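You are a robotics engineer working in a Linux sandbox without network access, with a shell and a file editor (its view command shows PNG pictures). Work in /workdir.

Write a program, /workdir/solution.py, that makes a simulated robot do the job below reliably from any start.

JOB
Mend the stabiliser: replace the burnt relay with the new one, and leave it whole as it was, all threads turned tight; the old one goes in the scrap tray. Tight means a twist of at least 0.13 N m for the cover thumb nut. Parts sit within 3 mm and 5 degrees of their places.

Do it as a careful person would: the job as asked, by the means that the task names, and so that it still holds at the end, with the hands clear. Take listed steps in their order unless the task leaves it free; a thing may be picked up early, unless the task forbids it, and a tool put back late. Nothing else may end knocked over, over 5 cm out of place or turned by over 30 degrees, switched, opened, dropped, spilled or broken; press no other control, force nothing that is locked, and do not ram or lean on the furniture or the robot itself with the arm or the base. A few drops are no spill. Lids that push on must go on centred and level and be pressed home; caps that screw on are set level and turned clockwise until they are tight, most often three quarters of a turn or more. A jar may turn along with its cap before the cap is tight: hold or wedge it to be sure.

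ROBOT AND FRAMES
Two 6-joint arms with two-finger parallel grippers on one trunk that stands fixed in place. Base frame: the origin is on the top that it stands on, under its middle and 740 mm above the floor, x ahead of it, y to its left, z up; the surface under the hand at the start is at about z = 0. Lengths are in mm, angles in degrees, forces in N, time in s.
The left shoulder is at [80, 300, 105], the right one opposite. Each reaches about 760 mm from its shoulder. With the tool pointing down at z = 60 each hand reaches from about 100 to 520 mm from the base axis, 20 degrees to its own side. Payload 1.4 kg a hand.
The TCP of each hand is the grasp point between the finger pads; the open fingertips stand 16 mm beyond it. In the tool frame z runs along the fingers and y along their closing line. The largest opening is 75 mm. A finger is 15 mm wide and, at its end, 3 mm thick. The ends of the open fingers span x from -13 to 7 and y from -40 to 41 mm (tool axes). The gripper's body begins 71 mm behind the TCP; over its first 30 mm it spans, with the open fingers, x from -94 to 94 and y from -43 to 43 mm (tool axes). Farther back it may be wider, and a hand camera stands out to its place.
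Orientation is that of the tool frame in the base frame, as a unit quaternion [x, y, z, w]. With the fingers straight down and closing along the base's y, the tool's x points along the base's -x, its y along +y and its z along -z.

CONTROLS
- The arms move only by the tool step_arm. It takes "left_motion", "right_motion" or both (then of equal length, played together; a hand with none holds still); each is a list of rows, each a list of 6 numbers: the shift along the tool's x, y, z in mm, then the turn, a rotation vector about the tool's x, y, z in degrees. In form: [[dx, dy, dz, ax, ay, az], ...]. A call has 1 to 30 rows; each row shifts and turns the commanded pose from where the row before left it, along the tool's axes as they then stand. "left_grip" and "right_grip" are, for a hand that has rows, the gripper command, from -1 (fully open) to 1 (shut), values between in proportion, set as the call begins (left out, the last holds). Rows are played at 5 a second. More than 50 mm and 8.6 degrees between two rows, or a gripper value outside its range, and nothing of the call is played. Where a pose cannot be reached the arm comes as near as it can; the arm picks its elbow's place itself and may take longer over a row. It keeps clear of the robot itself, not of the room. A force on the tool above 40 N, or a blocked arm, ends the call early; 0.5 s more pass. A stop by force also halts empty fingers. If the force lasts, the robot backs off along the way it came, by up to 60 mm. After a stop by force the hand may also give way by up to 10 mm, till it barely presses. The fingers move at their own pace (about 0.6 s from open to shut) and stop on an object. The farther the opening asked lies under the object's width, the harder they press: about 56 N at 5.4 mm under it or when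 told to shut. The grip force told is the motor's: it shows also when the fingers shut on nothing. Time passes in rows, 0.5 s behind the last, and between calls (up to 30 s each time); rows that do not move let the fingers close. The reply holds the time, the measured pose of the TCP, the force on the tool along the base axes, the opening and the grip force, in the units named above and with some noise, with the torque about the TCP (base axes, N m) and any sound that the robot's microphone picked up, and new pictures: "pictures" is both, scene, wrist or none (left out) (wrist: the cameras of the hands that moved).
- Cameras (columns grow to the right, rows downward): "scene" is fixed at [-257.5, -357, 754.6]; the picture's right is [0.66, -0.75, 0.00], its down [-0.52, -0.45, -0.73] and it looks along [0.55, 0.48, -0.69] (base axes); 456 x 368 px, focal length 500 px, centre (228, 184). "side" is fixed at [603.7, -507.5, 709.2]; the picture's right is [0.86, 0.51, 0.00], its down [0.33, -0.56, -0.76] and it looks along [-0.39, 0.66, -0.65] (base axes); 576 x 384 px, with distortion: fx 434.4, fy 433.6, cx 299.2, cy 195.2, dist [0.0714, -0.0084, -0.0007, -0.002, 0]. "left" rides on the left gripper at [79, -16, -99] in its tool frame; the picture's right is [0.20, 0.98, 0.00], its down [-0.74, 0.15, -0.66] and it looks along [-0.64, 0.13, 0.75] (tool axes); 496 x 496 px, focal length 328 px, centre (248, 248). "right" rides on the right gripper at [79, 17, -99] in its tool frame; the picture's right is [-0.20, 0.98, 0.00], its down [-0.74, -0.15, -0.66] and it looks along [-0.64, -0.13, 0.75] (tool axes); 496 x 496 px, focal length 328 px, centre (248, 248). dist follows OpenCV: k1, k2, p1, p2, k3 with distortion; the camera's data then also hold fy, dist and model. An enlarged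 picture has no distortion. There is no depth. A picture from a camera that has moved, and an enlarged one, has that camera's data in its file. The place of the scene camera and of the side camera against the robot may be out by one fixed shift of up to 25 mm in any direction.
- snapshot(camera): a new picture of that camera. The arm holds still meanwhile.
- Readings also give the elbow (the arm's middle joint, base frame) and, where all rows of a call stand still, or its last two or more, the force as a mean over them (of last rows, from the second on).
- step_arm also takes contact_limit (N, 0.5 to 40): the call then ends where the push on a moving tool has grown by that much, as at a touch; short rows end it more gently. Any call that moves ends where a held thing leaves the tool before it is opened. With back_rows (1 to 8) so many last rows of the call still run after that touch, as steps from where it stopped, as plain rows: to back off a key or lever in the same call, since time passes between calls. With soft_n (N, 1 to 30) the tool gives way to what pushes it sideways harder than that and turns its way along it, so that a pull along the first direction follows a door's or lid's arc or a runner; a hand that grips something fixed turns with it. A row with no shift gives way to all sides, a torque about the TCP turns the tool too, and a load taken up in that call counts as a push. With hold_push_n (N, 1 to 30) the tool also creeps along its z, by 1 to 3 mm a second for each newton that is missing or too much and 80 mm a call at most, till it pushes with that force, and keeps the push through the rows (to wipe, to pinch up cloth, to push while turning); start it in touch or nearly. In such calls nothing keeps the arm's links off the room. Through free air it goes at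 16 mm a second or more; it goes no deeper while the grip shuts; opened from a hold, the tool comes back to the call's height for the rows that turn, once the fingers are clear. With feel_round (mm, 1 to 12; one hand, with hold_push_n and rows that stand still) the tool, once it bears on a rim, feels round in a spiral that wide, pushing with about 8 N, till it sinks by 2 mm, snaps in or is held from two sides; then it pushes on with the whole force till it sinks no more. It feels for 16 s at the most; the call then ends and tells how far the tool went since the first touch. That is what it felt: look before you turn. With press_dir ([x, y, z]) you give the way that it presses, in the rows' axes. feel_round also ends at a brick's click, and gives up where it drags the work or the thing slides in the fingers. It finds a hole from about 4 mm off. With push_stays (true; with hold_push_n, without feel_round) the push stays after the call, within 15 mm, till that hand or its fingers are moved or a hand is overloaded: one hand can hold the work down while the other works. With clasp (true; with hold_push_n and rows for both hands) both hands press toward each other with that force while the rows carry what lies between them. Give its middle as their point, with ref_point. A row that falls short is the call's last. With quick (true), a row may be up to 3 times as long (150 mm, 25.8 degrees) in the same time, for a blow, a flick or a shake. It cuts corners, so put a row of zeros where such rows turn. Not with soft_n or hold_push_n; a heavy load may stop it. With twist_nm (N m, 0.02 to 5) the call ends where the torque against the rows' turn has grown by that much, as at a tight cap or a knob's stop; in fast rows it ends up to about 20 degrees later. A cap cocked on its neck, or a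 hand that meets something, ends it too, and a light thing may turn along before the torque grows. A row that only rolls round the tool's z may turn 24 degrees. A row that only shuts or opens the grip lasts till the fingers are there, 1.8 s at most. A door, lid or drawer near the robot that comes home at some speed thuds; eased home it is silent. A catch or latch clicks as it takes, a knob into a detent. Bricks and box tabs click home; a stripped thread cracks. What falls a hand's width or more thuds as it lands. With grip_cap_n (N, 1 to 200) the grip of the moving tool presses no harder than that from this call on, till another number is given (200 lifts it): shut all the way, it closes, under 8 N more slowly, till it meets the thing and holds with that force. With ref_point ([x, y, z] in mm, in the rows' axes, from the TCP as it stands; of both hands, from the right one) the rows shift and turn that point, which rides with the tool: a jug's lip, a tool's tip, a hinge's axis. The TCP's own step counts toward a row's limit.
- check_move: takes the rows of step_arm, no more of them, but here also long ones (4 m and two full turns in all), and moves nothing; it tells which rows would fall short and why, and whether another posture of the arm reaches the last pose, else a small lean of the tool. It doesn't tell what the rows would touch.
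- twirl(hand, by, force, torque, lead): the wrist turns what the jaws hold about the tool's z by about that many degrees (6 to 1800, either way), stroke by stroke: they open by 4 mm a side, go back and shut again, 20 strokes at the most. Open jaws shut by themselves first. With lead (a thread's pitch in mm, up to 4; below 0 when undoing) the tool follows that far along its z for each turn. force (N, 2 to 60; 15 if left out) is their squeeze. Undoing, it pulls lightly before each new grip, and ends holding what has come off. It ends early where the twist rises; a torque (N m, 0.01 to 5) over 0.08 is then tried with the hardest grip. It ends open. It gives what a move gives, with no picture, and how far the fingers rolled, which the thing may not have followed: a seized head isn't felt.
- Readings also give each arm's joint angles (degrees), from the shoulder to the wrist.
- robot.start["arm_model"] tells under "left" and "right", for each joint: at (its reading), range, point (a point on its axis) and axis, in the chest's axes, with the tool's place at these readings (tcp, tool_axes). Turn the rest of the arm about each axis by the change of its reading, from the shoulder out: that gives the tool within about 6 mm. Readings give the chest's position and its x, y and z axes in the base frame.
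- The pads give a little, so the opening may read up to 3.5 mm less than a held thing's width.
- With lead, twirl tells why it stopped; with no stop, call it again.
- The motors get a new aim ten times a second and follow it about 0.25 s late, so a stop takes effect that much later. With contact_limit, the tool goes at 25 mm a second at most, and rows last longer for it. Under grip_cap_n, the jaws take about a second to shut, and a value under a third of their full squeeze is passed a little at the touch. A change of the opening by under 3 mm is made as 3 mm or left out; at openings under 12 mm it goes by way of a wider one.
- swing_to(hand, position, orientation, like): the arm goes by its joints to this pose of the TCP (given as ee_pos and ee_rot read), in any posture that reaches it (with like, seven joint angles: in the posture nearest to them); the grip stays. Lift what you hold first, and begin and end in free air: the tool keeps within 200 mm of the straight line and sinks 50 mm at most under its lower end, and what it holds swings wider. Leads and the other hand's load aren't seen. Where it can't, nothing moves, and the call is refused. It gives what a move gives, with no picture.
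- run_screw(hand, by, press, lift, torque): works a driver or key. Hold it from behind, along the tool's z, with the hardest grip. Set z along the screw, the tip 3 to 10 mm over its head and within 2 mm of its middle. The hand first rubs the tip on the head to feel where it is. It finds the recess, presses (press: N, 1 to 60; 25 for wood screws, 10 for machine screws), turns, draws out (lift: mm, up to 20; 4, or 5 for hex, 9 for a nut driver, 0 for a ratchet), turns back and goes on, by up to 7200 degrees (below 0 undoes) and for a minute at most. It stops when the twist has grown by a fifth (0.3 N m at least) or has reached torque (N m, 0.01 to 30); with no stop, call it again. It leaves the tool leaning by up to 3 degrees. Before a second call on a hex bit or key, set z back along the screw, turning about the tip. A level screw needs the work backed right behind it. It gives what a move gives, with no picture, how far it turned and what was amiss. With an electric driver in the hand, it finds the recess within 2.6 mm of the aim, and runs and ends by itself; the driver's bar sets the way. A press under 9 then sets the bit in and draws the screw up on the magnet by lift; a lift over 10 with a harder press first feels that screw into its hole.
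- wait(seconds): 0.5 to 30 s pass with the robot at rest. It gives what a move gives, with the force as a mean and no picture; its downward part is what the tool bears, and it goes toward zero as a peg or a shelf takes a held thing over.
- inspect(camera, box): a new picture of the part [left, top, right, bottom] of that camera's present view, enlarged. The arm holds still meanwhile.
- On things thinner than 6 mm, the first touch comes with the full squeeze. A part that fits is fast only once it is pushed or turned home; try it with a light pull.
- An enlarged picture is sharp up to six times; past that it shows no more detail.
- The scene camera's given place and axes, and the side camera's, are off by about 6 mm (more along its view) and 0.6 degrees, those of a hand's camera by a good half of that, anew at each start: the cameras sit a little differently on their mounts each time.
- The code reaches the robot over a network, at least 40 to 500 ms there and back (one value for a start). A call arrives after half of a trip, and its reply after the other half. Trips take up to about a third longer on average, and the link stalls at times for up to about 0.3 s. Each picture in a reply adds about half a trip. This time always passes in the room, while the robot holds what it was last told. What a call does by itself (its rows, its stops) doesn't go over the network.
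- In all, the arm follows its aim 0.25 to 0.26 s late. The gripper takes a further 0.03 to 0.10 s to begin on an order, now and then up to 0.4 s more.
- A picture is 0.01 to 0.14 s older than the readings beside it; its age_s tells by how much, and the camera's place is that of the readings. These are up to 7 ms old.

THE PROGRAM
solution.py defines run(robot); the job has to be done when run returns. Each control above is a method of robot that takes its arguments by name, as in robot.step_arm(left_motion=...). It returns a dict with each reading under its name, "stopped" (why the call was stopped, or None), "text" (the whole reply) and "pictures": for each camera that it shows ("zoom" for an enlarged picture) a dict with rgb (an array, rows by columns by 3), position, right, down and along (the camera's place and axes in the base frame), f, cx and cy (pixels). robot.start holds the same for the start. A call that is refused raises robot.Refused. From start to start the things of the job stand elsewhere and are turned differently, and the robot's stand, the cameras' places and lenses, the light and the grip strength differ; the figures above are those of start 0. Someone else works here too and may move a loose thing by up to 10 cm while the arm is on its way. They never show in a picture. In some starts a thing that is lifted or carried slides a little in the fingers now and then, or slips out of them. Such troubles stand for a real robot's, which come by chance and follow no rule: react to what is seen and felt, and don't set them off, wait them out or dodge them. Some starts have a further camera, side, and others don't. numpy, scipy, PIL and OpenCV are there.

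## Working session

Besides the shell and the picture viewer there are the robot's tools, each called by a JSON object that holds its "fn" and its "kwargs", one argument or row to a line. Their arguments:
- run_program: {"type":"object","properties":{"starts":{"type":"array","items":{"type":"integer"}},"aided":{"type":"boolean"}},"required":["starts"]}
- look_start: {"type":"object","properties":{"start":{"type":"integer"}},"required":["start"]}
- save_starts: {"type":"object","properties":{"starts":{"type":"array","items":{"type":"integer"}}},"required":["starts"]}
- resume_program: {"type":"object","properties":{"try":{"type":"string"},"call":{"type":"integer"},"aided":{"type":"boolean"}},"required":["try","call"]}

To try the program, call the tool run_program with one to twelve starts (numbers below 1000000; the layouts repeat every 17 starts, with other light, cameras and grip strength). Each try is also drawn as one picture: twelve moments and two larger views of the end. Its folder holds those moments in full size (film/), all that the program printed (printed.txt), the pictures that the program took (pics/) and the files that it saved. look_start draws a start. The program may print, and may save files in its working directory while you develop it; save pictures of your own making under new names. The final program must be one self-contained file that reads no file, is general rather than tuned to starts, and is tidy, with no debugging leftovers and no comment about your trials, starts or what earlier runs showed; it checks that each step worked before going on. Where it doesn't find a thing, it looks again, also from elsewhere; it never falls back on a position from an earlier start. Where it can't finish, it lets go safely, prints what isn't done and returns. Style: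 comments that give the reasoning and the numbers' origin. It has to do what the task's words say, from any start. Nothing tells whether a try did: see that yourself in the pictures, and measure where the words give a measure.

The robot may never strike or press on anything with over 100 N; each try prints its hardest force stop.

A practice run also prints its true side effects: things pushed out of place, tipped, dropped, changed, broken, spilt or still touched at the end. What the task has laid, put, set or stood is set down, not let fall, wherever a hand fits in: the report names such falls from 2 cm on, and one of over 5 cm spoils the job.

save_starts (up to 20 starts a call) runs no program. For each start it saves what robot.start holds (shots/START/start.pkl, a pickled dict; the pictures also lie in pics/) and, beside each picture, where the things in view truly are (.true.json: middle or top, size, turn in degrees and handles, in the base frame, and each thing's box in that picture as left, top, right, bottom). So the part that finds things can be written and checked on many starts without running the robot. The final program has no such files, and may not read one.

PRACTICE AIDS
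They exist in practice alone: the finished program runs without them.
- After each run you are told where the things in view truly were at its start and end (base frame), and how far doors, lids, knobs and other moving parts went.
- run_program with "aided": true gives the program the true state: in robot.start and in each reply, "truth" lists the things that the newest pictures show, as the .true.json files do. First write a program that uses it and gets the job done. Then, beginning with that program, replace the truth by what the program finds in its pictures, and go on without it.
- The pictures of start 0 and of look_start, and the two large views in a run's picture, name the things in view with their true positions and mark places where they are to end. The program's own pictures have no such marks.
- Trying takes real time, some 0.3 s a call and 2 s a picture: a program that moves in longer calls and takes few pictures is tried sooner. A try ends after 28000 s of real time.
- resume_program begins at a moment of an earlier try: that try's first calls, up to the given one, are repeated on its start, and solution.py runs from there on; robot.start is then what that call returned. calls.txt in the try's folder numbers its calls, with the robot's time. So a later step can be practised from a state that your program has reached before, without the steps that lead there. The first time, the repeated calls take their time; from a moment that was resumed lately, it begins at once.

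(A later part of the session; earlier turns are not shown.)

```bash
cd /workdir && cat src/f_arm.py
```

```text
# -------------------------------------------------------------------- arms

rng = np.random.default_rng(0)
# For each thing: the jaws' reading when they hold it, and their opening beside it.
GRIPS = {"cover": (13.8, 38), "first nut": (19.7, 38), "second nut": (19.7, 38),
         "new relay": (34.3, 50), "burnt relay": (34.3, 50)}


class Arm(Chain):
    """One arm. self.T is where its fingers truly are: the reading, corrected for the joints' zero
    errors, which calibrate() finds from pictures, and for their sag."""

    def __init__(self, robot, side, room, start):
        super().__init__(start, side)
        self.robot, self.side, self.room = robot, side, room
        room.arms.append(self)
        self.mirror = 1 if side == "left" else -1
        self.set_errors(np.zeros(11))
        self.doubt = (8.0, 2.5)
        self.sounds = []
        self.empty()
        self.note(start)
        self.whole = start["pictures"][side]
        self.mount = self.given_mount = inv(self.read) @ View(self.whole).T
        shoulder, elbow, knuckle = self.points[1:4]
        # The forearm sets out from 60 mm above the elbow; the motor of joint 5 juts out in front.
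        knee = elbow + 60 * turn(-76.2 * self.axes[2]) @ unit(knuckle - elbow)
        motor = self.wrist + 55 * unit(np.cross(self.wrist - knuckle, self.axes[3]))
        self.bulk = ((1, beads(shoulder + 0.3 * (elbow - shoulder), elbow, 38, 44, 5)),
                     (2, beads(knee, knuckle, 42, 38, 6)), (3, beads(self.wrist, motor, 40, 38, 2)))

    def empty(self):
        self.held, self.grasp, self.load = None, None, np.zeros((0, 4))

    # -- kinematics

    def sag(self, q):
        """The gears yield to the hand's weight: degrees for each 100 mm of its lever on a joint."""
        links = np.stack(self.links(q), -3)
        hand = carry(links[..., 5:, :, :] @ self.tool, (-44, 0, -110))
        points, axes = (np.einsum("...jab,jb->...ja", links[..., :3, :3], v) for v in (self.points, self.axes))
        return np.cross(axes, hand - points - place(links))[..., 2] * [0, -0.18, 0, -0.44, -0.77, 0] / 100

    def set_errors(self, errors):
        """Six zero errors, then a shift and a tilt of the whole arm. The readings have been made to
        agree with the fingers' place in the start posture, and with their pitch under its sag."""
        self.errors, self.zero = errors, errors[:6]
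        home = self.forward(self.home + self.zero + self.sag(self.home))
        self.stand = pose(place(self.tool)) @ screw(np.r_[errors[6:], 0] - [0, 0, 0, 0, 0.83, 0]) @ pose(-place(home))

    def true_pose(self, q):
        return self.stand @ self.forward(q + self.zero + self.sag(q))

    def solve(self, T):
        """The joint readings that put the fingers at T, and how many degrees the joints have left
        there: below 0 where T is out of reach."""
        q, short = self.backward(inv(self.stand) @ T)
        q = q - self.zero - self.sag(q - self.zero)
        return q, np.where(short > 0, -short, self.slack(q))

    def nearest(self, T):
        """Like solve, but where joint 4 would pass its stop the hand leans outward instead."""
        for _ in range(6):
            q = self.solve(T)[0]
            lean = np.maximum(q[..., 3] - (self.high[3] - 1.5), 0)
            if lean.max() < 0.05:
                break
            T = pose(place(T), turn(-0.75 * lean[..., None] * bearing(self.signs[0] * q[..., 0] + 90)) @ T[..., :3, :3])
        return np.clip(q, self.low + 1, self.high - 1)

    def facing(self, p, tilt=0.0, roll=0.0):
        """The pose at p with the fingers tipped away from this arm's base."""
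        return tool_pose(p, heading(p - self.base), tilt, roll)

    # -- clearance

    def hand(self, opening):
        fingers = [finger_points(FINGER_BALLS, finger, opening, self.mirror) for finger in (-1, 1)]
        return np.vstack(fingers + [HAND_BALLS * [1, self.mirror, 1, 1]])

    def balls(self, q, opening=None):
        links = [self.stand @ link for link in self.links(q + self.zero + self.sag(q))]
        hand = self.hand(self.opening if opening is None else opening)
        return [carry_balls(links[j], balls) for j, balls in self.bulk] + [
            carry_balls(links[5] @ self.tool, balls) for balls in (hand, self.load)]

    def bulk_now(self):
        return self.balls(self.q)

    def gap(self, q, opening=None, skip=()):
        """How near the arm and its load come to the things, to the other arm and to the arm itself.
        The links' shapes are known only roughly, so they count as 12 mm nearer."""
        upper, fore, wrist, hand, load = self.balls(q, opening)
        front = np.concatenate([hand, load], -2)
        links = np.minimum(self.room.gap(np.concatenate([fore, wrist], -2), skip),
                           self.room.gap(upper, (*skip, self.side)))
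        gap = np.minimum(np.minimum(self.room.gap(front, skip), ball_gap(front, upper)), links - 12)
        for other in self.room.arms:
            if other is not self and "arms" not in skip:
                mine = np.concatenate([upper, fore, wrist, front], -2)
                gap = np.minimum(gap, ball_gap(mine, np.vstack(other.bulk_now())) - 10)
        return gap

    def cost(self, T, opening, skip=()):
        """What speaks against working at the poses T and coming down to them from 40 mm above:
        infinite where that can't be done, else the larger the nearer to end stops and things."""
        q, slack = self.solve(T)
        cost, ok = np.full(slack.shape, np.inf), slack > 6
        if ok.any():
            gap = self.gap(q[ok], opening, (*skip, "arms"))
            cost[ok] = np.where(gap > 1.0, 6 / slack[ok] + 2 / np.maximum(gap, 1.0), np.inf)
        ok = np.isfinite(cost)
        if ok.any():
            above = shift(z=40) @ T[ok]
            q = self.nearest(above)
            fine = norm(place(self.true_pose(q)) - place(above), axis=-1) < 3
            cost[ok] += np.where(fine & (self.gap(q, opening, (*skip, "arms")) > 1.0), 0, np.inf)
        return cost

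    def route(self, goal, margin=14.0):
        """Postures that lead to the goal. If the direct way isn't free, the hand first draws up
        and in and comes down at the end, by the least that gives the margin."""
        ends = np.array([self.q, goal])
        spare = np.minimum(self.gap(ends) - 1.5, margin)

        def free(a, b, first, last):
            # Beside an obstacle the margin starts at what is there and grows with the distance.
            n = int(np.clip(abs(b - a).max() / 2.5, 4, 50))
            way = np.linspace(a, b, n + 1)
            run = np.cumsum(norm(np.diff(place(self.forward(way)), axis=0, prepend=place(self.forward(way[:1]))), axis=-1), 0)
            need = np.minimum(np.minimum(first + 0.15 * run, last + 0.15 * (run[-1] - run)), margin)
            return (self.gap(way) >= need).all(0)

        if free(*ends, *spare):
            return ends[1:]
        for reach in (0.4, 1.0, 1.0, 2.0, 2.0):
            vias = []
            for q, at_end in zip(ends, spare):
                T = self.true_pose(q)
                yaw = self.signs[0] * q[0]
                step = vector(*rng.uniform([-110, -40, -10], [40, 40, 170], (60, 3)).T) * reach
                via = self.nearest(shift(*(step @ turn(yaw * EZ).T).T) @ T)
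                via[:, 0] = np.clip(via[:, 0] + rng.normal(0, 12 * reach, 60) * (np.arange(60) % 2), self.low[0], self.high[0])
                if reach > 1:
                    via[::2, 3:] += (ends[:, 3:].mean(0) - q[3:]) * rng.uniform(0, 2, (30, 3))
                via = via[(self.gap(via) > margin) & (self.slack(via) > 0)]
                vias.append(via[free(np.broadcast_to(q, via.shape), via, at_end, margin)] if len(via) else via)
            ways = [np.array([self.q, a, b, goal]) for a in vias[0] for b in vias[1]]
            ways.sort(key=lambda way: norm(np.diff(way, axis=0) * [1, 1, 1, 0.6, 0.6, 0.3], axis=1).sum())
            for way in ways[:10] + ways[10::max(1, len(ways) // 25)]:
                if free(way[1], way[2], margin, margin):
                    return way[1:]
        raise Stuck(f"the {self.side} arm found no free way")

    # -- readings

    def note(self, reply):
        key = self.side + "_"
        self.reply = reply
        self.read = pose(reply[key + "ee_pos"], Rotation.from_quat(reply[key + "ee_rot"]).as_matrix())
        self.q = np.array(reply[key + "joint angles"])[self.joints]
        self.force, self.torque = np.array(reply[key + "force"]), np.array(reply[key + "wrist_torque"])
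        self.opening, self.squeeze = reply[key + "opening"], reply[key + "grasp_force"]

    def error(self):
        return self.true_pose(self.q) @ inv(self.forward(self.q))

    @property
    def T(self):
        return self.error() @ self.read

    # -- pictures

    def view_of(self, picture):
        view = View(picture)
        view.camera, view.q, view.read = self, self.q, view.T @ inv(self.given_mount)
        view.tool = self.error() @ view.read
        view.T = view.tool @ self.mount
        hulls = [finger_points(hull, finger, self.opening, self.mirror) for finger in (-1, 1) for hull in FINGER_HULLS]
        for hull in hulls + [corners(*RAIL_BOX)]:
            view.hide(carry(view.tool, hull))
        return view

    def look(self, at=None, radius=30.0):
        """A picture from the hand's camera; with at, an enlarged one of the ball around it."""
        if at is None:
            return self.view_of(self.robot.snapshot(camera=self.side)["pictures"][self.side])
        box = zoom_box(self.whole, carry(inv(self.T @ self.mount), at), radius)
        return self.view_of(self.robot.inspect(camera=self.side, box=box)["pictures"]["zoom"])

    def viewpoints(self, target, distance, elevation=(35, 85), azimuth=(-180, 180), aim=(0, -0.35), skip=()):
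        """Free postures with the target in plain sight, nearest first. aim is where it shows, in
        focal lengths from the picture's middle: the fingers fill much of the lower half."""
        far, up, around, roll = rng.uniform(*np.array([distance, elevation, azimuth, (-180, 180)]).T, (6000, 4)).T
        ray = unit([*aim, 1])
        straighten = pose(R=turn(unit(np.cross(ray, EZ)) * between(ray, EZ)))
        cameras = tool_pose(target, around + 180, 90 - up, roll) @ shift(z=-far) @ straighten
        q, slack = self.solve(cameras @ inv(self.mount))
        order = np.argsort(norm((q - self.q) * [1, 1, 1, 1, 1, 0.6], axis=1))
        order = order[slack[order] > 3][:400]
        q, sight = q[order], np.linspace(target, place(cameras[order]), 25, axis=1)[:, 2:]
        sight = np.concatenate([sight, np.full(sight.shape[:-1] + (1,), 2.0)], -1)
        good = (self.gap(q) > 20) & (self.room.gap(sight, (*skip, "table")) > 0)
        for other in self.room.arms:
            if other is not self and "arms" not in skip:
                good &= ball_gap(sight, np.vstack(other.bulk_now())) > 0
        return q[good]

    def find_mount(self):
        """The camera sits up to 10 mm off its given place; the fingers' outlines tell how far."""
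        view = self.look()
        view.hidden[:] = 0
        fit = fit_edges([view], lambda eye: finger_shape(self.opening, self.mirror), view.tool,
                        [4, 4, 4, 0.35, 0.35, 0.35])
        if fit.quality > 0.7:
            self.mount = inv(fit.T) @ view.T
        return fit

    # -- motion

    def play(self, rows, grip=None, **options):
        options[self.side + "_motion"] = np.round(rows, 3).tolist()
        if grip is not None:
            options[self.side + "_grip"] = float(np.clip(1 - grip / 37.5, -1, 1))
        reply = self.robot.step_arm(**options)
        for arm in self.room.arms:
            arm.note(reply)
        self.sounds.append(reply.get("heard") or "")
        if self.held and self.opening < GRIPS[self.held][0] - 5:
            name, T = self.held, self.T @ inv(self.grasp)
            self.empty()
            self.room.put(name, T)
            raise Lost(name, "slipped out of the fingers")
        return reply["stopped"]

    def rest(self, rows=2, grip=None, **options):
        return self.play(np.zeros((rows, 6)), grip, **options)

    def trace(self, postures, start=None, **options):
        """Plays the steps between these joint readings; tells why it stopped, if it did."""
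        poses = self.forward(np.asarray(postures))
        poses = poses if start is None else np.concatenate([start[None], poses])
        rows = unscrew(inv(poses[:-1]) @ poses[1:])
        # A row may shift by 50 mm and turn by 8.6 degrees; a longer one is played in parts.
        parts = 1 + (norm(rows.reshape(-1, 2, 3), axis=2) // [49, 8.5]).max(1).astype(int)
        rows = np.repeat(rows / parts[:, None], parts, 0)
        for i in range(0, len(rows), 30):
            stopped = self.play(rows[i:i + 30], **options)
            if stopped:
                return stopped
        return None

    def follow(self, postures, **options):
        """Like trace, but from the reading, which makes up for what the hand lags. The commanded
        pose is turned against the reading by up to 2 degrees, or 5 mm in 150 mm; so a longer way
        is cut into legs."""
        way = np.vstack([place(self.read), place(self.forward(np.asarray(postures)))])
        legs = min(len(postures), 1 + int(norm(np.diff(way, axis=0), axis=1).sum() // 150))
        for leg in np.array_split(postures, legs):
            stopped = self.trace(leg, self.read, **options)
            if stopped:
                return stopped
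        return None

    def straight(self, T, mm=20.0, degrees=6.0):
        """Joint readings along the straight way to T."""
        start = self.T
        way, twist = place(T) - place(start), rotvec(inv(start) @ T)
        n = int(np.ceil(max(norm(way) / mm, norm(twist) / degrees, 1e-3)))
        k = np.arange(1, n + 1)[:, None] / n
        return self.nearest(pose(place(start) + k * way, start[:3, :3] @ turn(k * twist)))

    def move(self, T, tol=1.5, tries=4, mm=20.0, degrees=6.0, **options):
        """Goes straight to T. The joints' friction leaves the hand a few mm short, so the rest is
        sent again until the readings are within tol (mm, and half as many degrees)."""
        for _ in range(tries):
            postures = self.straight(T, mm, degrees)
            stopped = self.follow(postures, **options)
            if stopped:
                return stopped
            miss = unscrew(inv(self.read) @ self.forward(postures[-1]))
            if norm(miss[:3]) < tol and norm(miss[3:]) < max(tol / 2, 0.6):
                break
        return None

    def lean(self, way, twist=(0, 0, 0)):
        """Puts the commanded pose further on (base axes) while the hand is held up by something.
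        The hand then bears on it like a spring of about 0.5 N/mm and 0.07 N m a degree."""
        row = (np.array([way, twist], float) @ self.read[:3, :3]).ravel() / 2
        return self.play([row, row, np.zeros(6), np.zeros(6)])

    def bear(self, force, T):
        """One step towards bearing down with that force. The soft wrist would tip over under it,
        so the step also steers back to the pose T sideways and in its turn."""
        way = (place(T) - place(self.T)) * [0.5, 0.5, 0] - EZ * np.clip(1.4 * (force - self.force[2]), -20, 7)
        return self.lean(way, np.clip(0.8 * rotvec(T @ inv(self.T)), -2, 2))

    def ease(self):
        """Takes a push off. Less than 4 N can't be told from the joints' friction."""
        T = self.T
        for _ in range(6):
            if self.force[2] > 4:
                self.bear(0, T)

    def go(self, goal, pace=1.0):
        """Goes to the joint readings goal through free air."""
        postures = [self.q]
        for q in self.route(goal):
            way = self.forward(np.linspace(postures[-1], q, 20))
            run = norm(unscrew(inv(way[:-1]) @ way[1:]).reshape(-1, 2, 3), axis=2).sum(0)
            n = int(np.ceil(max(run[0] / 32, run[1] / 6.5, abs(q - postures[-1]).max() / 6, 1) / pace))
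            postures += list(np.linspace(postures[-1], q, n + 1)[1:])
        stopped = self.follow(postures[1:])
        if stopped:
            raise Stuck(f"the {self.side} arm was stopped on its way: {stopped}")


class Camera:
    """A fixed camera; error is the correction of its given place."""

    def __init__(self, robot, name):
        self.robot, self.name, self.whole = robot, name, robot.start["pictures"][name]
        self.error, self.doubt = np.eye(4), (14.0, 0.6)

    def look(self, at=None, radius=None):
        if at is None:
            view = View(self.robot.snapshot(camera=self.name)["pictures"][self.name])
        else:
            box = zoom_box(self.whole, carry(inv(self.error @ View(self.whole).T), at), radius)
            view = View(self.robot.inspect(camera=self.name, box=box)["pictures"]["zoom"])
        view.T, view.camera = self.error @ view.T, self
        return view


def zoom_box(picture, Xc, radius):
    """The box around a ball at Xc (camera axes), kept inside the picture and under 6 times."""
    h, w = picture["rgb"].shape[:2]
    half = np.clip(picture["f"] * radius / max(Xc[2], 1), min(h, w) / 12, min(h, w) / 2)
    u, v = Xc[:2] / max(Xc[2], 1) * picture["f"] + [picture["cx"], picture["cy"]]
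    u, v = np.clip(u, half, w - half), np.clip(v, half, h - half)
    return [int(u - half), int(v - half), int(u + half), int(v + half)]


def seen_from(view, T, mm, degrees, own=(0, 0, 0, 0, 0, 0)):
    """The uncertainty of a thing's pose T: that of the camera that shows it, and its own, which is
    given along and about the base's axes."""
    A, B = np.eye(6), np.kron(np.eye(2), T[:3, :3].T)
    A[:3, 3:] = np.cross(carry(inv(T), place(view.T)), np.eye(3)).T * np.pi / 180
    return A @ np.diag(np.repeat([mm, degrees], 3) ** 2.0) @ A.T + B @ np.diag(np.square(own, dtype=float)) @ B.T


def calibrate(sights, guess):
    """Finds the arms' errors and the stabiliser's pose on the table from sights of it: (arm, view,
    fit). Returns that pose and, for each sight, how many standard deviations it is off."""
    arms = list(dict.fromkeys(arm for arm, _, _ in sights))
    # Play in the gears leaves about 0.4 mm and 0.12 degrees that no fixed error explains.
    weights = np.array([inv(np.linalg.cholesky(fit.cov + seen_from(view, fit.T, 0.4, 0.12))) for _, view, fit in sights])
    seen = np.array([inv(fit.T) @ view.T @ inv(view.read @ arm.mount) @ arm.forward(view.q) for arm, view, fit in sights])
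    owner, q = np.array([arms.index(arm) for arm, _, _ in sights]), np.array([view.q for _, view, _ in sights])

    def located(x):
        return guess @ screw(np.r_[x[0], x[1], 0, 0, 0, x[2]])

    def misses(x):
        tools = np.zeros(seen.shape)
        for k, arm in enumerate(arms):
            arm.set_errors(x[3 + 11 * k:14 + 11 * k])
            tools[owner == k] = arm.true_pose(q[owner == k])
        return np.einsum("nab,nb->na", weights, unscrew(seen @ inv(tools) @ located(x)))

    # The errors' usual sizes: half a degree at the big joints, 1 to 3 degrees at the wrist.
    spread = np.r_[30, 30, 10, np.tile([0.5, 0.5, 0.5, 2, 1.5, 2.5, 1.2, 1.2, 1.2, 0.25, 0.4], len(arms))]
    x = least_squares(lambda x: np.r_[misses(x).ravel(), x / spread],
                      np.r_[0, 0, 0, np.concatenate([arm.errors for arm in arms])], loss="soft_l1", f_scale=2).x
    return located(x), np.sqrt((misses(x) ** 2).mean(1))
```

```bash
cd /workdir && cat src/g_eyes.py src/z_dbg.py x/j2.py
```

```text
# ----------------------------------------------------------- finding things

def settled(name, old, new):
    """The resting pose old, slid and turned on its level top as near to the pose new as it gets."""
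    before, after = middle(name, old), middle(name, new)
    return shift(*after[:2]) @ spin(z=rotvec(new @ inv(old))[2]) @ shift(*-before[:2]) @ old


def merit(fit):
    """A fit's quality, marked down where it rests on few edges."""
    return fit.quality * min(1.0, (fit.count / 30) ** 0.5)


class Eyes:
    """Keeps track of where everything is. fitted holds the parts that are on the stabiliser, with
    their poses in its frame."""

    def __init__(self, robot):
        self.room, self.fitted = Room(), {}
        self.arms = [Arm(robot, side, self.room, robot.start) for side in ("left", "right")]
        self.cameras = [Camera(robot, name) for name in ("scene", "side") if name in robot.start["pictures"]]
        for arm in self.arms:
            self.room.put(arm.side, pose(arm.base), [((-38, -38, 0), (45, 38, 135)), ((-36, -100, 0), (36, 100, 3))])
        # The robot's mast leans back from a round foot on the origin.
        self.room.put("foot", np.eye(4), [((-47, -25, 0), (47, 25, 50)), ((-25, -47, 0), (25, 47, 50)),
                                          ((-38, -38, 0), (38, 38, 50)), ((-34, -34, 0), (34, 34, 120))])
        self.room.put("mast", shift(z=90) @ spin(y=-23), [((-24, -24, 0), (24, 24, 600))])

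    def other(self, arm):
        return self.arms[arm is self.arms[0]]

    def park(self, arm, yaw=18.0):
        goal = arm.solve(arm.facing(arm.base + 190 * bearing(arm.mirror * yaw) + 230 * EZ, 22))[0]
        if abs(goal - arm.q).max() > 5:
            arm.go(goal)

    def put(self, name, T):
        """Notes a thing's place. The stabiliser takes its parts with it."""
        if name == "cover" and name in self.fitted:
            name, T = "chassis", T @ inv(self.fitted[name])
        self.room.put(name, T)
        if name == "chassis":
            for part, local in self.fitted.items():
                self.room.put(part, T @ local)

    def outside(self):
        """What shows of the stabiliser."""
        return "cover" if "cover" in self.fitted else "chassis"

    # -- fitting shapes

    def fit(self, view, name, T, own):
        """Fits a thing that is expected at T; own says how far off it may be, in base axes."""
        nuts = [i for i, nut in enumerate(NUTS) if nut in self.fitted and self.fitted[nut][2, 3] < COVER_TOP + 0.5]
        skip = (name, "chassis", *self.fitted) if name == "cover" and name in self.fitted else (name,)

        def shape(eye):
            edges = cover_shape(eye, nuts) if name == "cover" else SHAPES[name](eye)
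            return edges[self.room.in_sight(carry(T, edges[:, :3]), place(view.T), skip, view.camera)]

        return fit_edges([view], shape, T, seen_from(view, T, *view.camera.doubt, own))

    def close_up(self, camera, name, T, mm):
        """A picture of the thing. Enlarged to under 0.2 mm a pixel, it would show the knurls and
        bevels that the shapes leave out."""
        return camera.look(middle(name, T), max(50, size(name) + 3 * mm + camera.doubt[0]))

    def confirm(self, camera, name, mm=3.0, degrees=3.0):
        """Corrects the place of a thing at rest, and returns its pose as this camera sees it."""
        guess, own = self.room[name], [mm, mm, 0.3, 0.3, 0.3, degrees]
        view = self.close_up(camera, name, guess, mm)
        fit = self.fit(view, name, guess, own)
        if "relay" in name:
            # A relay's outline is the same whichever way its key faces; only its marks differ.
            turns = spin(z=[0, 90, 180, 270])
            fits = [fit] + [self.fit(view, name, guess @ quarter, own) for quarter in turns[1:]]
            k = np.argmax([f.quality - 0.06 * (f is not fit) for f in fits])
            guess, fit = guess @ turns[k], fits[k]
        if merit(fit) < 0.5:
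            raise Lost(name, "doesn't show in its place")
        self.put(name, settled(name, guess, fit.T))
        return fit.T

    def visit(self, target, distance, elevation=(45, 85), azimuth=(-180, 180), skip=()):
        """Takes the nearer hand that can see the target to where it does, and returns it."""
        for arm in sorted(self.arms, key=lambda arm: (arm.held is not None, norm(target - arm.base))):
            postures = arm.viewpoints(target, distance, elevation, azimuth, skip=(*skip, "arms"))
            if len(postures):
                self.park(self.other(arm))
                arm.go(postures[0])
                arm.rest(1)
                return arm
        return None

    def study(self, name):
        """Has a close look at a thing; at a lying relay from the side of its top, if a hand gets there."""
        T = self.room[name]
        target, distance = middle(name, T) + 15 * EZ, np.array([130, 220]) + size(name) / 2
        side = heading(T[:3, 2]) + np.array([-40, 40]) if abs(T[2, 2]) < 0.5 else (-180, 180)
        skip = (name, *self.fitted)
        arm = self.visit(target, distance, (40, 68), side, skip) or self.visit(target, distance, skip=skip)
        if arm:
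            self.confirm(arm, name, 5, 5)
        return arm

    # -- searching

    def likely_spots(self, view, name):
        """Places where a thing of this colour could rest, the likeliest first."""
        x, y = np.meshgrid(np.arange(-60, 640, 4.0), np.arange(-640, 641, 4.0), indexing="ij")
        tops = self.room.top(vector(x, y).reshape(-1, 3))
        if name == "cover" and name in self.fitted:
            tops[:, 2] = COVER_BOX[0][2]
        points = tops + middle(name, stances(name)[0]) * (1.5 if name in ("cover", "chassis") else 1)
        uv = view.project(points)
        shown = view.shows(uv)
        shown[shown] = self.room.in_sight(points[shown], place(view.T), looker=view.camera)
        if shown.sum() < 100:
            return np.zeros((0, 3))
        colour = np.log(view.colour(uv.reshape(x.shape + (2,))).reshape(-1, 3) + 12)
        red, green, blue = (colour - np.median(colour[shown], 0)).T
        usual, scatter = TINTS[name]
        off = (vector(red - green, blue - green, (red + green + blue) / 3) - usual) / scatter
        like = ndimage.gaussian_filter((shown * np.exp(-0.5 * (off ** 2).sum(1))).reshape(x.shape), size(name) / 12)
        peak = ((like == ndimage.maximum_filter(like, int(size(name) / 2))) & (like > 0.06)).ravel()
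        return tops[peak][np.argsort(-like.ravel()[peak])][:3]

    def identify(self, camera, name, spot):
        """The best fit of a thing in any of its stances around the spot, and that stance."""
        guesses = pose(spot) @ stances(name)
        if name == "new relay" and "holder" in self.room and norm(spot - place(self.room["holder"])) < 50:
            guesses = np.concatenate([guesses, self.room["holder"] @ STAND @ spin(z=[0, 30, 60])])
        mm = 4 + size(name) / 7
        view = self.close_up(camera, name, guesses[0], mm)
        fits = [(self.fit(view, name, T, [mm, mm, 0.5, 0.5, 0.5, 9]), T) for T in guesses]
        guess = max(fits, key=lambda pair: merit(pair[0]))
        guess = settled(name, guess[1], guess[0].T)
        return self.fit(view, name, guess, [3, 3, 0.5, 0.5, 0.5, 3]), guess

    def lookouts(self, near):
        """The fixed cameras, then the hands: around the place near, and then over the whole table."""
        yield from self.cameras
        if "leaflet" not in self.room:
            for arm in self.arms:
                self.park(arm, -30)
                yield arm
                self.park(arm)
            return
        targets = vector(*grid((100, 330), (-450, -230, 0, 230, 450)))
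        sides = [(-180, 180)] * len(targets)
        if near is not None:
            targets = [near * [1, 1, 0]] * 3 + sorted(targets, key=lambda p: norm(p - near))
            sides = [(-180, -60), (60, 180), (-60, 60)] + sides
        for target, side in zip(targets, sides):
            arm = self.visit(self.room.top(target[None])[0] + 20 * EZ, (240, 380), (55, 88), side)
            if arm:
                yield arm

    def find(self, name):
        """Searches for a thing, from more and more places."""
        parts = [name, "chassis", *self.fitted] if name == self.outside() else [name]
        known = {part: self.room.things[part] for part in parts if part in self.room}
        for camera in self.lookouts(place(known[name][0]) if name in known else None):
            # Where the thing was must not hide it; but the arms still keep clear of that place.
            for part in known:
                self.room.take(part)
            for spot in self.likely_spots(camera.look(), name):
                fit, guess = self.identify(camera, name, spot)
                if merit(fit) > 0.58:
                    T = settled(name, guess, fit.T)
                    if name == "cover" and name in known and T[:3, 0] @ known[name][0][:3, 0] < 0:
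                        T = T @ spin(z=180)
                    self.put(name, T)
                    return
            self.room.things.update(known)
        raise Stuck(f"the {name} can't be found")

    def find_leaflet(self, views):
        """Tries every place from which the leaflet would face the robot for light paper inside its
        border and darker things outside. 22 mm to either side allow for the cameras' errors."""
        x, y, yaw = grid(np.arange(240, 640, 14), np.arange(-420, 421, 14), np.arange(-48, 49, 6))
        poses = shift(x, y) @ spin(z=yaw) @ LEAFLET_LEAN
        border, score = leaflet_shape(None)[::5], np.zeros(len(poses))
        for view in views:
            light = np.log(ndimage.grey_closing(view.rgb.mean(2), 9) + 12)
            sides = []
            for way in (22, -22):
                uv = view.project(carry(poses, border[:, :3] + way * border[:, 6:9]))
                u, v = np.clip(uv, 0, [view.w - 1, view.h - 1]).astype(int).transpose(2, 0, 1)
                sides.append(np.where(view.shows(uv), light[v, u], np.nan))
            front = carry(inv(poses), place(view.T))[:, 2] > 0
            score += front * np.nansum(np.clip((sides[0] - sides[1] - 0.1) / 0.4, -1, 1), 1)
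        return poses[score.argmax()], score.max()

    def put_leaflet(self, T, margin):
        width, height = LEAFLET
        board = [((-width / 2 - margin, 0, -30), (width / 2 + margin, height + margin, margin))]
        self.room.put("leaflet", T, board)
        self.room.put("leaflet's back", shift(*2 * (carry(T, height * EY) - place(T))[:2]) @ pose(place(T)) @ spin(z=180) @ pose(R=T), board)

    # -- getting to know the room

    def calibrate_arms(self):
        """Shows each hand's camera the closed stabiliser from seven very different postures."""
        sights = []
        for arm in self.arms:
            visited, good = [], 0
            while good < 7:
                if len(visited) - good > 3:
                    raise Lost("cover", "doesn't show in its place")
                S = self.room["chassis"]
                postures = arm.viewpoints(place(S) + 110 * EZ, (170, 270) if good else (230, 330), (30, 88),
                                          skip=("chassis", *self.fitted))
                if not len(postures):
                    raise Stuck(f"the {arm.side} hand gets no sight of the stabiliser")
                if visited:
                    novelty = norm((postures[:, None] - visited) * [1, 1, 1, 1, 1, 0.6], axis=2).min(1)
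                    postures = postures[np.argsort(-novelty)[len(postures) // 8:]]
                arm.go(postures[0])
                arm.rest(1)
                visited.append(arm.q)
                view, mm = arm.look(), 1 if sights else 15
                fit = self.fit(view, "cover", S, [mm, mm, 0, 0, 0, 1 if sights else 3])
                if merit(fit) > 0.6:
                    sights.append((arm, view, fit))
                    S, misses = calibrate(sights, S)
                    self.put("chassis", S)
                    arm.doubt, good = (4.0, 1.0), good + 1
            arm.doubt = (1.0, 0.25)
            self.park(arm)
        if np.median(misses) > 1.5:
            raise Lost("cover", "moved while it was being measured")
        return [view for _, view, _ in sights]

    def survey(self):
        for arm in self.arms:
            for height in (150, 120, 180):
                arm.move(arm.facing(arm.base + [200, arm.mirror * 60, height]), tries=1)
                if arm.find_mount():
                    break
            self.park(arm)
        self.fitted = {"cover": np.eye(4), "burnt relay": SEAT,
                       **{nut: pose(stud + COVER_TOP * EZ) for nut, stud in zip(NUTS, STUDS)}}
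        self.find("cover")
        views = [camera.look() for camera in self.lookouts(None)]
        leaflet, score = self.find_leaflet(views)
        self.put_leaflet(leaflet, 35)
        self.calibrate_arms()
        S = self.room["chassis"]
        for camera in self.cameras:
            fit = self.fit(self.close_up(camera, "cover", S, 5), "cover", S, np.zeros(6))
            if merit(fit) > 0.6:
                camera.error, camera.doubt = S @ inv(fit.T) @ camera.error, (2.0, 0.2)

import pickle,time
np.set_printoptions(precision=1,suppress=True,linewidth=170)
LOG=[]
def truth(r,name): return [t for t in r['truth'] if t['name']==name]
def say(a,tag=''):
    T=a.T;r=a.reply
    extra={k:v for k,v in r.items() if not(k in('text','t','truth','pictures','stopped') or k.startswith(('left_','right_','chest','left joints','right joints')))}
    print(tag,a.side[0],r['t'],T[:3,3],'F',a.force,'Tq',r[a.side+'_wrist_torque'],'op',a.opening,a.squeeze,(r['stopped'] or '')[:110],extra or '')
def keep(tag,v,**k):
    LOG.append(dict(tag=tag,rgb=np.uint8(np.clip(v.rgb+.5,0,255)),f=v.f,c=v.c,T=v.T,hidden=np.packbits(v.hidden),tool=getattr(v,'tool',None),q=getattr(v,'q',None),read=getattr(v,'read',None),**k));return v
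def dump(): pickle.dump(LOG,open('log.pkl','wb'))
def alltruth(robot,cams=('scene','side','left','right')):
    seen={}
    for c in cams:
        try: r=robot.snapshot(camera=c)
        except robot.Refused: continue
        seen.update({(t['name'],tuple(t['centre'])):t for t in r.get('truth',[]) if 'centre' in t})
    return list(seen.values())
def tell(a,*names):
    print('   truth',[(t['name'],t['centre'],t['yaw'],t['tilt']) for t in alltruth(a.robot,('scene',a.side)) if any(n in t['name'] for n in names)])
def save_state(job,tag):
    st=dict(start=job.start,things=job.room.things,arms=[{k:v for k,v in a.__dict__.items() if k in('errors','mount','load','held')} for a in job.arms],extra=getattr(job,'extra',None))
    pickle.dump(st,open(f'state_{tag}.pkl','wb'));print('STATE',tag,'t',job.arms[0].robot.wait(seconds=.5)['t'])
def restore(robot,path,cls):
    st=pickle.load(open(path,'rb'));real=robot.start
    class P:
        start=st['start']
        def __getattr__(s,k):return getattr(robot,k)
    j=cls(P());ren={'relay':'new relay','burnt':'burnt relay','nut0':'first nut','nut1':'second nut'}
    for n,(T,B) in st['things'].items():
        n=ren.get(n,n)
        if n not in j.room:j.room.put(n,T,None if n in BOXES else B)
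    for a,d in zip(j.arms,st['arms']):a.__dict__.update(d);a.set_errors(a.errors);a.note(real)
    j.__dict__.update(st.get('more',{}));return j
def save_state(job,tag):
    st=dict(start=job.robot.start,things=job.room.things,arms=[{k:v for k,v in a.__dict__.items() if k in('errors','mount','load','held','grasp')} for a in job.arms],more={k:v for k,v in job.__dict__.items() if k not in('robot','room','arms','fixed')})
    pickle.dump(st,open(f'state_{tag}.pkl','wb'));print('STATE',tag,'t',job.robot.wait(seconds=.5)['t'])
_fit=fit_edges
def fit_edges(views,shape,T,spread,search=True):
    f=_fit(views,shape,T,spread,search);import sys
    fr=sys._getframe(1);tag=fr.f_code.co_name+':'+str(fr.f_locals.get('name',''))
    for v in views:keep(tag,v,fit=f.T,guess=T,spread=spread,quality=f.quality)
    print(f'  [{len(LOG)-1}]',tag,round(f.quality,2),f.count,unscrew(inv(T)@f.T));return f
```

```bash
cd /workdir && cat src/g_hands.py src/k_relay.py x/j1.py
```

```text
# ---------------------------------------------------------------- handling

class Lost(Stuck):
    """A thing isn't where it was thought to be."""

    def __init__(self, name, why):
        super().__init__(f"the {name} {why}")
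        self.name = name


def lying(x, y, yaw, face=0.0):
    """A relay on the table with its top towards the heading yaw. With face 0, its key points to
    the left of that."""
    return shift(x, y, 17.5) @ spin(z=np.asarray(yaw) - 90) @ spin(x=-90) @ spin(z=face) @ shift(z=-RELAY_MIDDLE)


def middle(name, T):
    return carry(T, np.mean(BOXES[name][0], 0))


# Grasps are poses of the tool in the thing's own axes. A relay is taken by either pair of faces,
# from its top or at any slant. The TCP stays 5 mm short of its axis, which keeps the fingertips
# off the table when it lies.
RELAY_GRASPS = tool_pose(29 * EZ, *grid(range(0, 360, 90), range(-90, 91, 10))) @ shift(z=-5)
# For each thing: the jaws' reading when they hold it, their opening beside it, and their squeeze.
GRIPS = {"cover": (13.8, 38, 200), "first nut": (20.4, 34, 40), "second nut": (20.4, 34, 40),
         "new relay": (34.3, 50, 200), "burnt relay": (34.3, 50, 200)}


class Hands:
    """Both arms in their room: looking at things, picking them up and setting them down."""

    def __init__(self, robot):
        self.robot, self.room = robot, Room()
        self.arms = [Arm(robot, side, self.room, robot.start) for side in ("left", "right")]
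        for arm in self.arms:
            self.room.put(arm.side, pose(arm.base), [((-38, -38, 0), (45, 38, 135)), ((-36, -100, 0), (36, 100, 3))])
        # The robot's mast stands on the origin and leans back.
        self.room.put("foot", np.eye(4), [((-47, -47, 0), (47, 47, 50)), ((-34, -34, 0), (34, 34, 120))])
        self.room.put("mast", shift(z=90) @ spin(y=-23), [((-24, -24, 0), (24, 24, 600))])

    def other(self, arm):
        return self.arms[arm is self.arms[0]]

    def park(self, arm):
        goal = arm.solve(arm.facing(arm.base + [180, arm.mirror * 60, 230], 22))[0]
        if abs(goal - arm.q).max() > 5:
            arm.go(goal)

    def shape(self, name, T):
        return self.room.unhidden(SHAPES[name], T, (name, "chassis") if name == "cover" else (name,))

    def see(self, arm, name, T, own, camera=(1.0, 0.25)):
        """Fits the thing, expected at T, in an enlarged picture from this hand."""
        size = norm(np.subtract(*BOXES[name][0])) / 2
        view = arm.look(middle(name, T), 1.3 * size + 3 * max(own[:3]))
        return fit_edges([view], self.shape(name, T), T, seen_from(view, T, *camera, own))

    def confirm(self, arm, name, mm=2.5, degrees=2.0):
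        """Corrects the place of a thing that rests on a level top."""
        fit = self.see(arm, name, self.room[name], [mm, mm, 0.3, 0.3, 0.3, degrees])
        if fit.quality < 0.5:
            raise Lost(name, "doesn't show in its place")
        self.room.put(name, fit.T)
        return fit.T

    def hold(self, arm, name, T):
        arm.held, arm.grasp = name, inv(T) @ arm.T
        arm.load = carry_balls(inv(arm.grasp), balls_of(BOXES[name], 25 if name == "cover" else 8))
        self.room.take(name)

    def shut(self, arm, name):
        width, _, squeeze = GRIPS[name]
        arm.rest(3, grip=0, grip_cap_n=squeeze)
        return abs(arm.opening - width) < 3

    def let_go(self, arm):
        name = arm.held
        self.room.put(name, arm.T @ inv(arm.grasp))
        arm.held, arm.load = None, np.zeros((0, 4))
        arm.rest(3, grip=GRIPS[name][1])

    def check_hold(self, arm):
        """Finds how the thing sits in the fingers now. The pads fix its middle and its faces, but
        it can slide and turn between them."""
        name = arm.held
        view = arm.look(middle(name, arm.T @ inv(arm.grasp)), 1.5 * norm(np.subtract(*BOXES[name][0])) / 2)
        T = view.tool @ inv(arm.grasp)
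        A = np.kron(np.eye(2), arm.grasp[:3, :3])
        A[:3, 3:] = np.cross(place(arm.grasp), A[:3, :3].T).T * np.pi / 180
        fit = fit_edges([view], SHAPES[name], T, A @ np.diag(np.square([2, 0.6, 2, 0.7, 3, 0.7])) @ A.T)
        if fit.quality > 0.45:
            self.hold(arm, name, arm.T @ inv(view.tool) @ fit.T)
        return fit

    def pick(self, arm, name, grasp):
        """Comes down on the thing, looks at it from there and shuts the jaws on it."""
        self.park(self.other(arm))
        arm.rest(1, grip=GRIPS[name][1])
        arm.go(arm.nearest(shift(z=40) @ self.room[name] @ grasp))
        arm.rest(1)
        T = self.confirm(arm, name)
        arm.move(shift(z=30) @ T @ grasp, tries=1)
        if arm.move(T @ grasp, tol=1.0, contact_limit=10):
            say(arm,'STOP');print(unscrew(inv(T@grasp)@arm.T))
            raise Lost(name, "was in the fingers' way")
        T = self.confirm(arm, name, 1.0, 1.0)
        if not self.shut(arm, name):
            raise Lost(name, f"isn't between the jaws, which read {arm.opening:.0f} mm")
        self.hold(arm, name, T)

    def lift(self, arm, by=40.0):
        arm.move(shift(z=by) @ arm.T, tol=3, tries=2, mm=10)

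    def set_down(self, arm, goal):
        """Lowers what the hand holds to the pose goal until it touches, and lets go."""
        name = arm.held
        arm.go(arm.nearest(shift(z=40) @ goal @ arm.grasp), 0.7)
        self.check_hold(arm)
        arm.move(shift(z=10) @ goal @ arm.grasp)
        arm.move(shift(z=-8) @ goal @ arm.grasp, tries=1, mm=2, contact_limit=6 if name == "cover" else 4)
        self.let_go(arm)
        self.room.put(name, goal)
        self.lift(arm)

    def spots(self, name, step, clear=25.0):
        """Places on the table, as x and y, that have room for the thing however it is turned."""
        x, y = grid(np.arange(80, 450, step), np.arange(-560, 561, step))
        radius = norm(np.abs(BOXES[name]).max((0, 1))[:3 if "relay" in name else 2]) * (0.7 if "relay" in name else 1)
        balls = np.c_[x, y, np.full(len(x), 10), np.full(len(x), radius)][:, None]
        free = self.room.gap(balls, (name, "table")) > clear
        return x[free], y[free]

    def plan_relay(self, start, seat):
        """The cheapest chain of (arm, grasp, goal) that takes the new relay from start to seat.
        On the way it can be laid down anywhere, turned as needed, or stood in the holder."""
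        x, y = self.spots("new relay", 70)
        k, yaw = grid(range(len(x)), range(0, 360, 20))
        k = k.astype(int)
        turned = shift(x[k], y[k]) @ spin(z=yaw) @ shift(-place(start)[0], -place(start)[1]) @ start
        lies = abs(start[2, 2]) < 0.3
        stands = self.room["holder"] @ shift(z=24) @ spin(z=np.arange(0, 360, 15))
        places = np.concatenate([start[None], seat[None], stands, turned[:len(turned) * lies]])
        cost = np.full((len(places), 2, len(RELAY_GRASPS)), np.inf)
        tools = places[:, None] @ RELAY_GRASPS
        usable = (abs(tools[..., 2, 1]) < 0.3) & (tools[..., 2, 2] < -0.3)
        for i, arm in enumerate(self.arms):
            cost[:, i][usable] = arm.cost(tools[usable], 50, ("new relay",))
        cost[1] += (between(RELAY_GRASPS[:, :3, 2], -EZ) / 50) ** 2
        cost[2:2 + len(stands)] += self.holder_cost
        cost = cost.reshape(len(places), -1) + 1
        # Dijkstra's way would do as well; three rounds are enough for three transfers.
        total, came = np.r_[0, np.full(len(places) - 1, np.inf)], {}
        for _ in range(3):
            taken = total[:, None] + cost
            through = taken.min(0) + cost
            for p in np.flatnonzero(through.min(1) < total):
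                g = through[p].argmin()
                came[p] = (taken[:, g].argmin(), g)
            total = np.minimum(total, through.min(1))
        if not np.isfinite(total[1]):
            raise Stuck("no hand can bring the new relay to the socket")
        chain, p = [], 1
        while p:
            before, g = came[p]
            chain.insert(0, (self.arms[g // len(RELAY_GRASPS)], RELAY_GRASPS[g % len(RELAY_GRASPS)], places[p]))
            p = before
        return chain, total[1]

class RelayWork(Hands):
    holder_cost = 100

    def tray_poses(self, grasp):
        """Poses of the burnt relay in which its lowest corner touches the tray's floor, and how
        far its middle would sink from each when let go."""
        x, y, yaw, slant = grid((-12, 0, 12), (-18, 0, 18), range(0, 360, 15), range(-90, 91, 15))
        T = self.room["tray"] @ shift(x, y) @ spin(z=yaw) @ pose(R=turn(slant[:, None] * grasp[:3, 1])) @ shift(z=-RELAY_MIDDLE)
        low = carry(T, np.vstack([corners(*box) for box in RELAY_BOXES]))[..., 2].min(-1)
        T = shift(z=4 - low) @ T
        T = T[self.room.gap(carry_balls(T, balls_of(RELAY_BOXES, 8) * [1, 1, 1, 0.8]) + [0, 0, 5, 0], ("burnt relay",)) > 3]
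        return T, carry(T, RELAY_MIDDLE * EZ)[:, 2] - 21.5

    def scrap_pose(self, arm, grasp):
        T, fall = self.tray_poses(grasp)
        cost = arm.cost(T @ grasp, 50, ("burnt relay",)) + fall / 8
        return T[cost.argmin()], cost.min()

    def hold_down_pose(self, arm, others):
        """Where the shut fingers can press on the transformer, as near to the socket as the
        balls of the other arm allow."""
        x, y, yaw, tilt, roll = rng.uniform([2, 0, -35, 15, -100], [14, 50, 35, 60, 100], (4000, 5)).T
        tip = carry(self.room["chassis"], vector(x, y, CORE_BOX[1][2] + 7))
        T = tool_pose(tip, heading(tip - arm.base) + yaw, tilt, roll) @ shift(z=-16)
        cost = arm.cost(T, 0) + y / 20 + (tilt / 50) ** 2
        order = np.argsort(cost)[:np.isfinite(cost).sum()]
        for part in np.array_split(order, 10):
            free = ball_gap(np.concatenate(arm.balls(arm.solve(T[part])[0], 0)[:4], -2), others) > 22
            if free.any():
                return T[part[free][0]], cost[part[free][0]]
        return None, np.inf

    def plan_pull(self):
        seat, plans = self.room["burnt relay"], []
        for arm in self.arms:
            slant = between(RELAY_GRASPS[:, :3, 2], -EZ)
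            cost = arm.cost(seat @ RELAY_GRASPS, 50, ("burnt relay",)) + (slant / 35) ** 2
            cost += np.where(arm.solve(shift(z=70) @ seat @ RELAY_GRASPS)[1] > 0, 0, np.inf)
            for g in np.argsort(cost)[:5]:
                if np.isfinite(cost[g]):
                    grasp = RELAY_GRASPS[g]
                    swept = np.concatenate(arm.balls(arm.solve(shift(z=[0, 35, 70]) @ seat @ grasp)[0], 50)[:4], -2)
                    press, more = self.hold_down_pose(self.other(arm), swept.reshape(-1, 4))
                    plans.append((cost[g] + more + min(self.scrap_pose(arm, grasp)[1], 5), arm, grasp, press))
        cost, *plan = min(plans, key=lambda plan: plan[0], default=(np.inf,))
        if not np.isfinite(cost):
            raise Stuck("no hand reaches the burnt relay")
        return plan

    def press(self, arm, force, rows=12):
        """Leans down until the reading shows that force."""
        for _ in range(rows):
            if arm.force[2] > force - 1:
                break
            if arm.lean(-EZ * np.clip(1.8 * (force - arm.force[2]), 3, 12)):
                raise Stuck("pressing was stopped")

    def pull_burnt(self):
        """The socket holds the relay harder than the stabiliser weighs, so one hand holds that down."""
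        arm, grasp, press = self.plan_pull()
        helper = self.other(arm)
        self.pick(arm, "burnt relay", grasp)
        helper.rest(1, grip=0)
        helper.go(helper.nearest(shift(z=20) @ press))
        helper.move(press)
        self.press(helper, 15)
        start = arm.T
        for n in range(30):
            pull = -arm.force[2]
            self.press(helper, np.clip(pull + 3, 15, 32))
            # A twist on the plug jams its pins, so the hand turns the way the twist pushes it; at
            # the most that the arm may pull, it rocks the plug instead.
            rock = 3 * bearing(90 * n + 45) * (pull > 32)
            arm.lean(EZ * np.clip(1.5 * (35 - pull), 0, 9 if pull < 12 else 5), np.clip(6 * arm.torque, -2, 2) + rock)
            print('pull',arm.force,arm.torque*10,helper.force)
            if arm.T[2, 3] > start[2, 3] + 14 and arm.force[2] > -10:
                break
        else:
            raise Stuck("the burnt relay doesn't come out")
        arm.relax()
        helper.relax()
        self.lift(helper, 30)
        arm.move(shift(z=50) @ start, tries=1)
        self.park(helper)
        self.set_down(arm, self.scrap_pose(arm, arm.grasp)[0])
        self.park(arm)
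SHAPES={'relay':relay_shape,'burnt':burnt_shape,'cover':cover_shape,'chassis':chassis_shape,'holder':holder_shape,'tray':tray_shape,'nut0':nut_shape,'nut1':nut_shape}
KIND={'burnt':'relay','nut0':'nut','nut1':'nut'}
def lying(p,yaw,face=0):
    return pose(vector(p[...,0],p[...,1],17.5))@spin(z=yaw-90)@spin(x=-90)@spin(z=face)@shift(z=-14)
class Job:
    def __init__(self,robot,start=None):
        self.robot,self.room=robot,Room();self.start=start=start or robot.start;room=self.room
        self.arms=self.L,self.R=[Arm(robot,s,room,start) for s in('left','right')]
        for a in self.arms:
            a.note(robot.start);a.held=None
            room.put(a.side,pose(a.base),[((-38,-38,0),(45,38,135)),((-36,-100,0),(36,100,3))])
        room.put('foot',np.eye(4),[((-47,-47,0),(47,47,50)),((-30,-30,0),(30,30,110))])
        room.put('mast',shift(z=90)@spin(y=-25),[((-20,-20,0),(20,20,600))])
    def at(self,n):return self.room.things[n][0]
    def put(self,n,T):self.room.put(n,T,BOXES[KIND.get(n,n)])
    def park(self,a):a.go(a.solve(a.facing(a.base+[180,a.mirror*60,230],22))[0])
    def whole(self,S):
        self.put('chassis',S);self.put('cover',S)
        for i in(0,1):self.put(f'nut{i}',S@pose(STUDS[i]+122*EZ))
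    def setup(self):
        room=self.room
        for t in alltruth(self.robot):
            c,n=t['centre'],t['name'];T=shift(c[0],c[1])@spin(z=t['yaw']+90)
            if n=='leaflet':
                room.put(n,T@shift(-96)@spin(y=20),[((0,-210,0),(30,210,282))]);room.put('back',T@shift(96)@spin(y=-20),[((-30,-210,0),(0,210,282))])
            elif n=='voltage stabiliser':self.whole(T);S=S0=T
            elif n=='relay holder':self.put('holder',T)
            elif n=='scrap tray':self.put('tray',T)
            elif n=='new relay':self.put('relay',lying(np.array(c),t['yaw']))
        for a in self.arms:
            a.move(a.facing(a.base+[200,a.mirror*60,150]),tries=1);a.find_mount();self.park(a)
        sights=[]
        for a in self.arms:
            seen=[]
            for k in range(7):
                Q=a.viewpoints(place(S)+110*EZ,(170,270),(30,88),skip=('cover','chassis'))
                if seen: Q=Q[np.argsort(-norm((Q[:,None]-np.array(seen))*[1,1,1,1,1,.6],axis=2).min(1))[len(Q)//8:]]
                a.go(Q[0]);a.rest(1);seen.append(a.q)
                v=a.look();f=fit_edges([v],closed_shape,S,seen_from(v,S,*((8,2.5) if k==0 else (4,1))))
                if f.quality>.6:sights.append((a,v,f));S,e=calibrate(sights,S)
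            self.park(a)
        print('S',unscrew(inv(S0)@S),e,[a.errors for a in self.arms]);self.whole(S)
    def sight(self,a,n,own,radius=None,shape=None,T=None,cam=(1,.25)):
        T=self.at(n) if T is None else T
        v=a.look(carry(T,np.mean(BOXES[KIND.get(n,n)][0],0)),radius) if radius else a.look()
        f=fit_edges([v],shape or SHAPES[n],T,seen_from(v,T,*cam,own));keep(n,v,fit=f.T,side=a.side)
        print('  see',n,round(f.quality,2),f.count,unscrew(inv(T)@f.T));return f
    def hold(self,a,n):
        a.held=(n,inv(a.T)@self.at(n));a.load=carry_balls(a.held[1],balls_of(self.room.things[n][1],25 if n=='cover' else 10));self.room.take(n)
    def let_go(self,a,opening):
        n,G=a.held;self.put(n,a.T@G);a.held=None;a.load=np.zeros((0,4));a.rest(3,grip=opening)
    def stroke(self,a,c,r0,r1,dz,step=8,**k):
        t=np.linspace(0,1,int(np.ceil(abs(r1-r0)/step))+1)
        Q=a.nearest(a.facing(c+vector(z=t*dz),0,r0+t*(r1-r0)))
        if not k.get('blind'):Q=Q[1:]
        return a.follow(Q,**k)
    def nut_arm(self,c):
        best=None
        for a in self.arms:
            rolls=np.arange(-120,121,4.);T=a.facing(c,0,rolls);q=a.nearest(T);lean=between(a.true_pose(q)[:,:3,2],-EZ)
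            ok=(a.gap(q,32,('cover','chassis','nut0','nut1','arms'))>12)&(lean<3)&(abs(q[:,5])<115)&(norm(place(a.true_pose(q))-c,axis=1)<1)
            lab,n=ndimage.label(ok)
            for k in range(1,n+1):
                r=rolls[lab==k];sc=r[-1]-r[0]-.2*norm(c-a.base)
                if best is None or sc>best[0]:best=(sc,a,r[0],r[-1])
        return best[1:]
    def undo(self,i,spot):
        n=f'nut{i}';c=place(self.at(n))+20*EZ;a,lo,hi=self.nut_arm(c);print(a.side,lo,hi)
        left=[k for k in(0,1) if place(self.at(f'nut{k}'))[2]>100]
        a.rest(1,grip=34);a.go(a.nearest(a.facing(c+28*EZ,6)))
        for z in(28,0):
            a.move(a.facing(c+z*EZ),tol=.8,tries=5)
            f=self.sight(a,'cover',[1,1,0,0,0,.5],shape=lambda e:cover_shape(e,left));c=carry(f.T,STUDS[i]+128*EZ)+14*EZ
        self.stroke(a,c,0,hi,0)
        for k in range(20):
            p0=a.T;a.rest(2,grip=0,grip_cap_n=40)
            if k<2:print('shift on closing',unscrew(inv(p0)@a.T),a.opening,a.squeeze)
            dz=(hi-lo)/360;self.stroke(a,c,hi,lo,dz,blind=True);c=c+dz*EZ
            if k>5:
                z0=a.T[2,3];a.play([[0,0,-5,0,0,0]]*2);dz=a.T[2,3]-z0
                if dz>3:break
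                a.play([[0,0,5,0,0,0]]*2)
            a.rest(2,grip=34);self.stroke(a,c,lo,hi,0)
        print('strokes',k+1)
        self.put(n,a.T@shift(z=20)@spin(y=180));self.hold(a,n)
        a.move(shift(z=18)@a.T,tries=1)
        a.go(a.nearest(a.facing(spot+45*EZ)));a.move(a.facing(spot+30*EZ))
        a.move(a.facing(spot+12*EZ),tries=1,mm=2,contact_limit=4);say(a,'down')
        self.let_go(a,34);a.move(a.facing(spot+55*EZ),tries=1);self.put(n,self.sight(a,n,[2,2,0,0,0,0],25,T=pose(spot)).T);tell(a,'nut')
        self.park(a)
    def cover_off(self,yaw=-48):
        a=self.R;G=tool_pose([0,0,146],90,30);S=self.at('cover')
        a.rest(1,grip=36);a.go(a.nearest(shift(z=40)@S@G))
        f=self.sight(a,'cover',[2,2,0,0,0,1]);self.put('cover',f.T)
        a.move(f.T@G,tol=1);a.rest(3,grip=0,grip_cap_n=200);say(a,'shut');T0=a.T;self.hold(a,'cover')
        for z in(10,20,40,100):a.move(shift(z=z)@T0,tries=2,mm=8)
        tell(a,'cover');self.sight(a,'cover',[2,2,2,2,2,2],T=a.T@a.held[1])
        T=pose(a.base+290*bearing(yaw))@spin(z=yaw-90)@shift(z=-45.6)
        a.go(a.nearest(shift(z=40)@T@G),.6);a.move(shift(z=15)@T@G)
        a.move(shift(z=-10)@T@G,tries=1,mm=3,contact_limit=6);say(a,'down')
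        self.let_go(a,40);a.move(shift(z=40)@a.T,tries=1);self.put('cover',self.sight(a,'cover',[2,2,2,2,2,2]).T);tell(a,'cover');self.park(a)
def restore(robot,path):
    st=pickle.load(open(path,'rb'));j=Job(robot,st['start']);j.room.things=st['things'];j.extra=st['extra']
    for a,d in zip(j.arms,st['arms']):a.__dict__.update(d);a.set_errors(a.errors)
    return j
```

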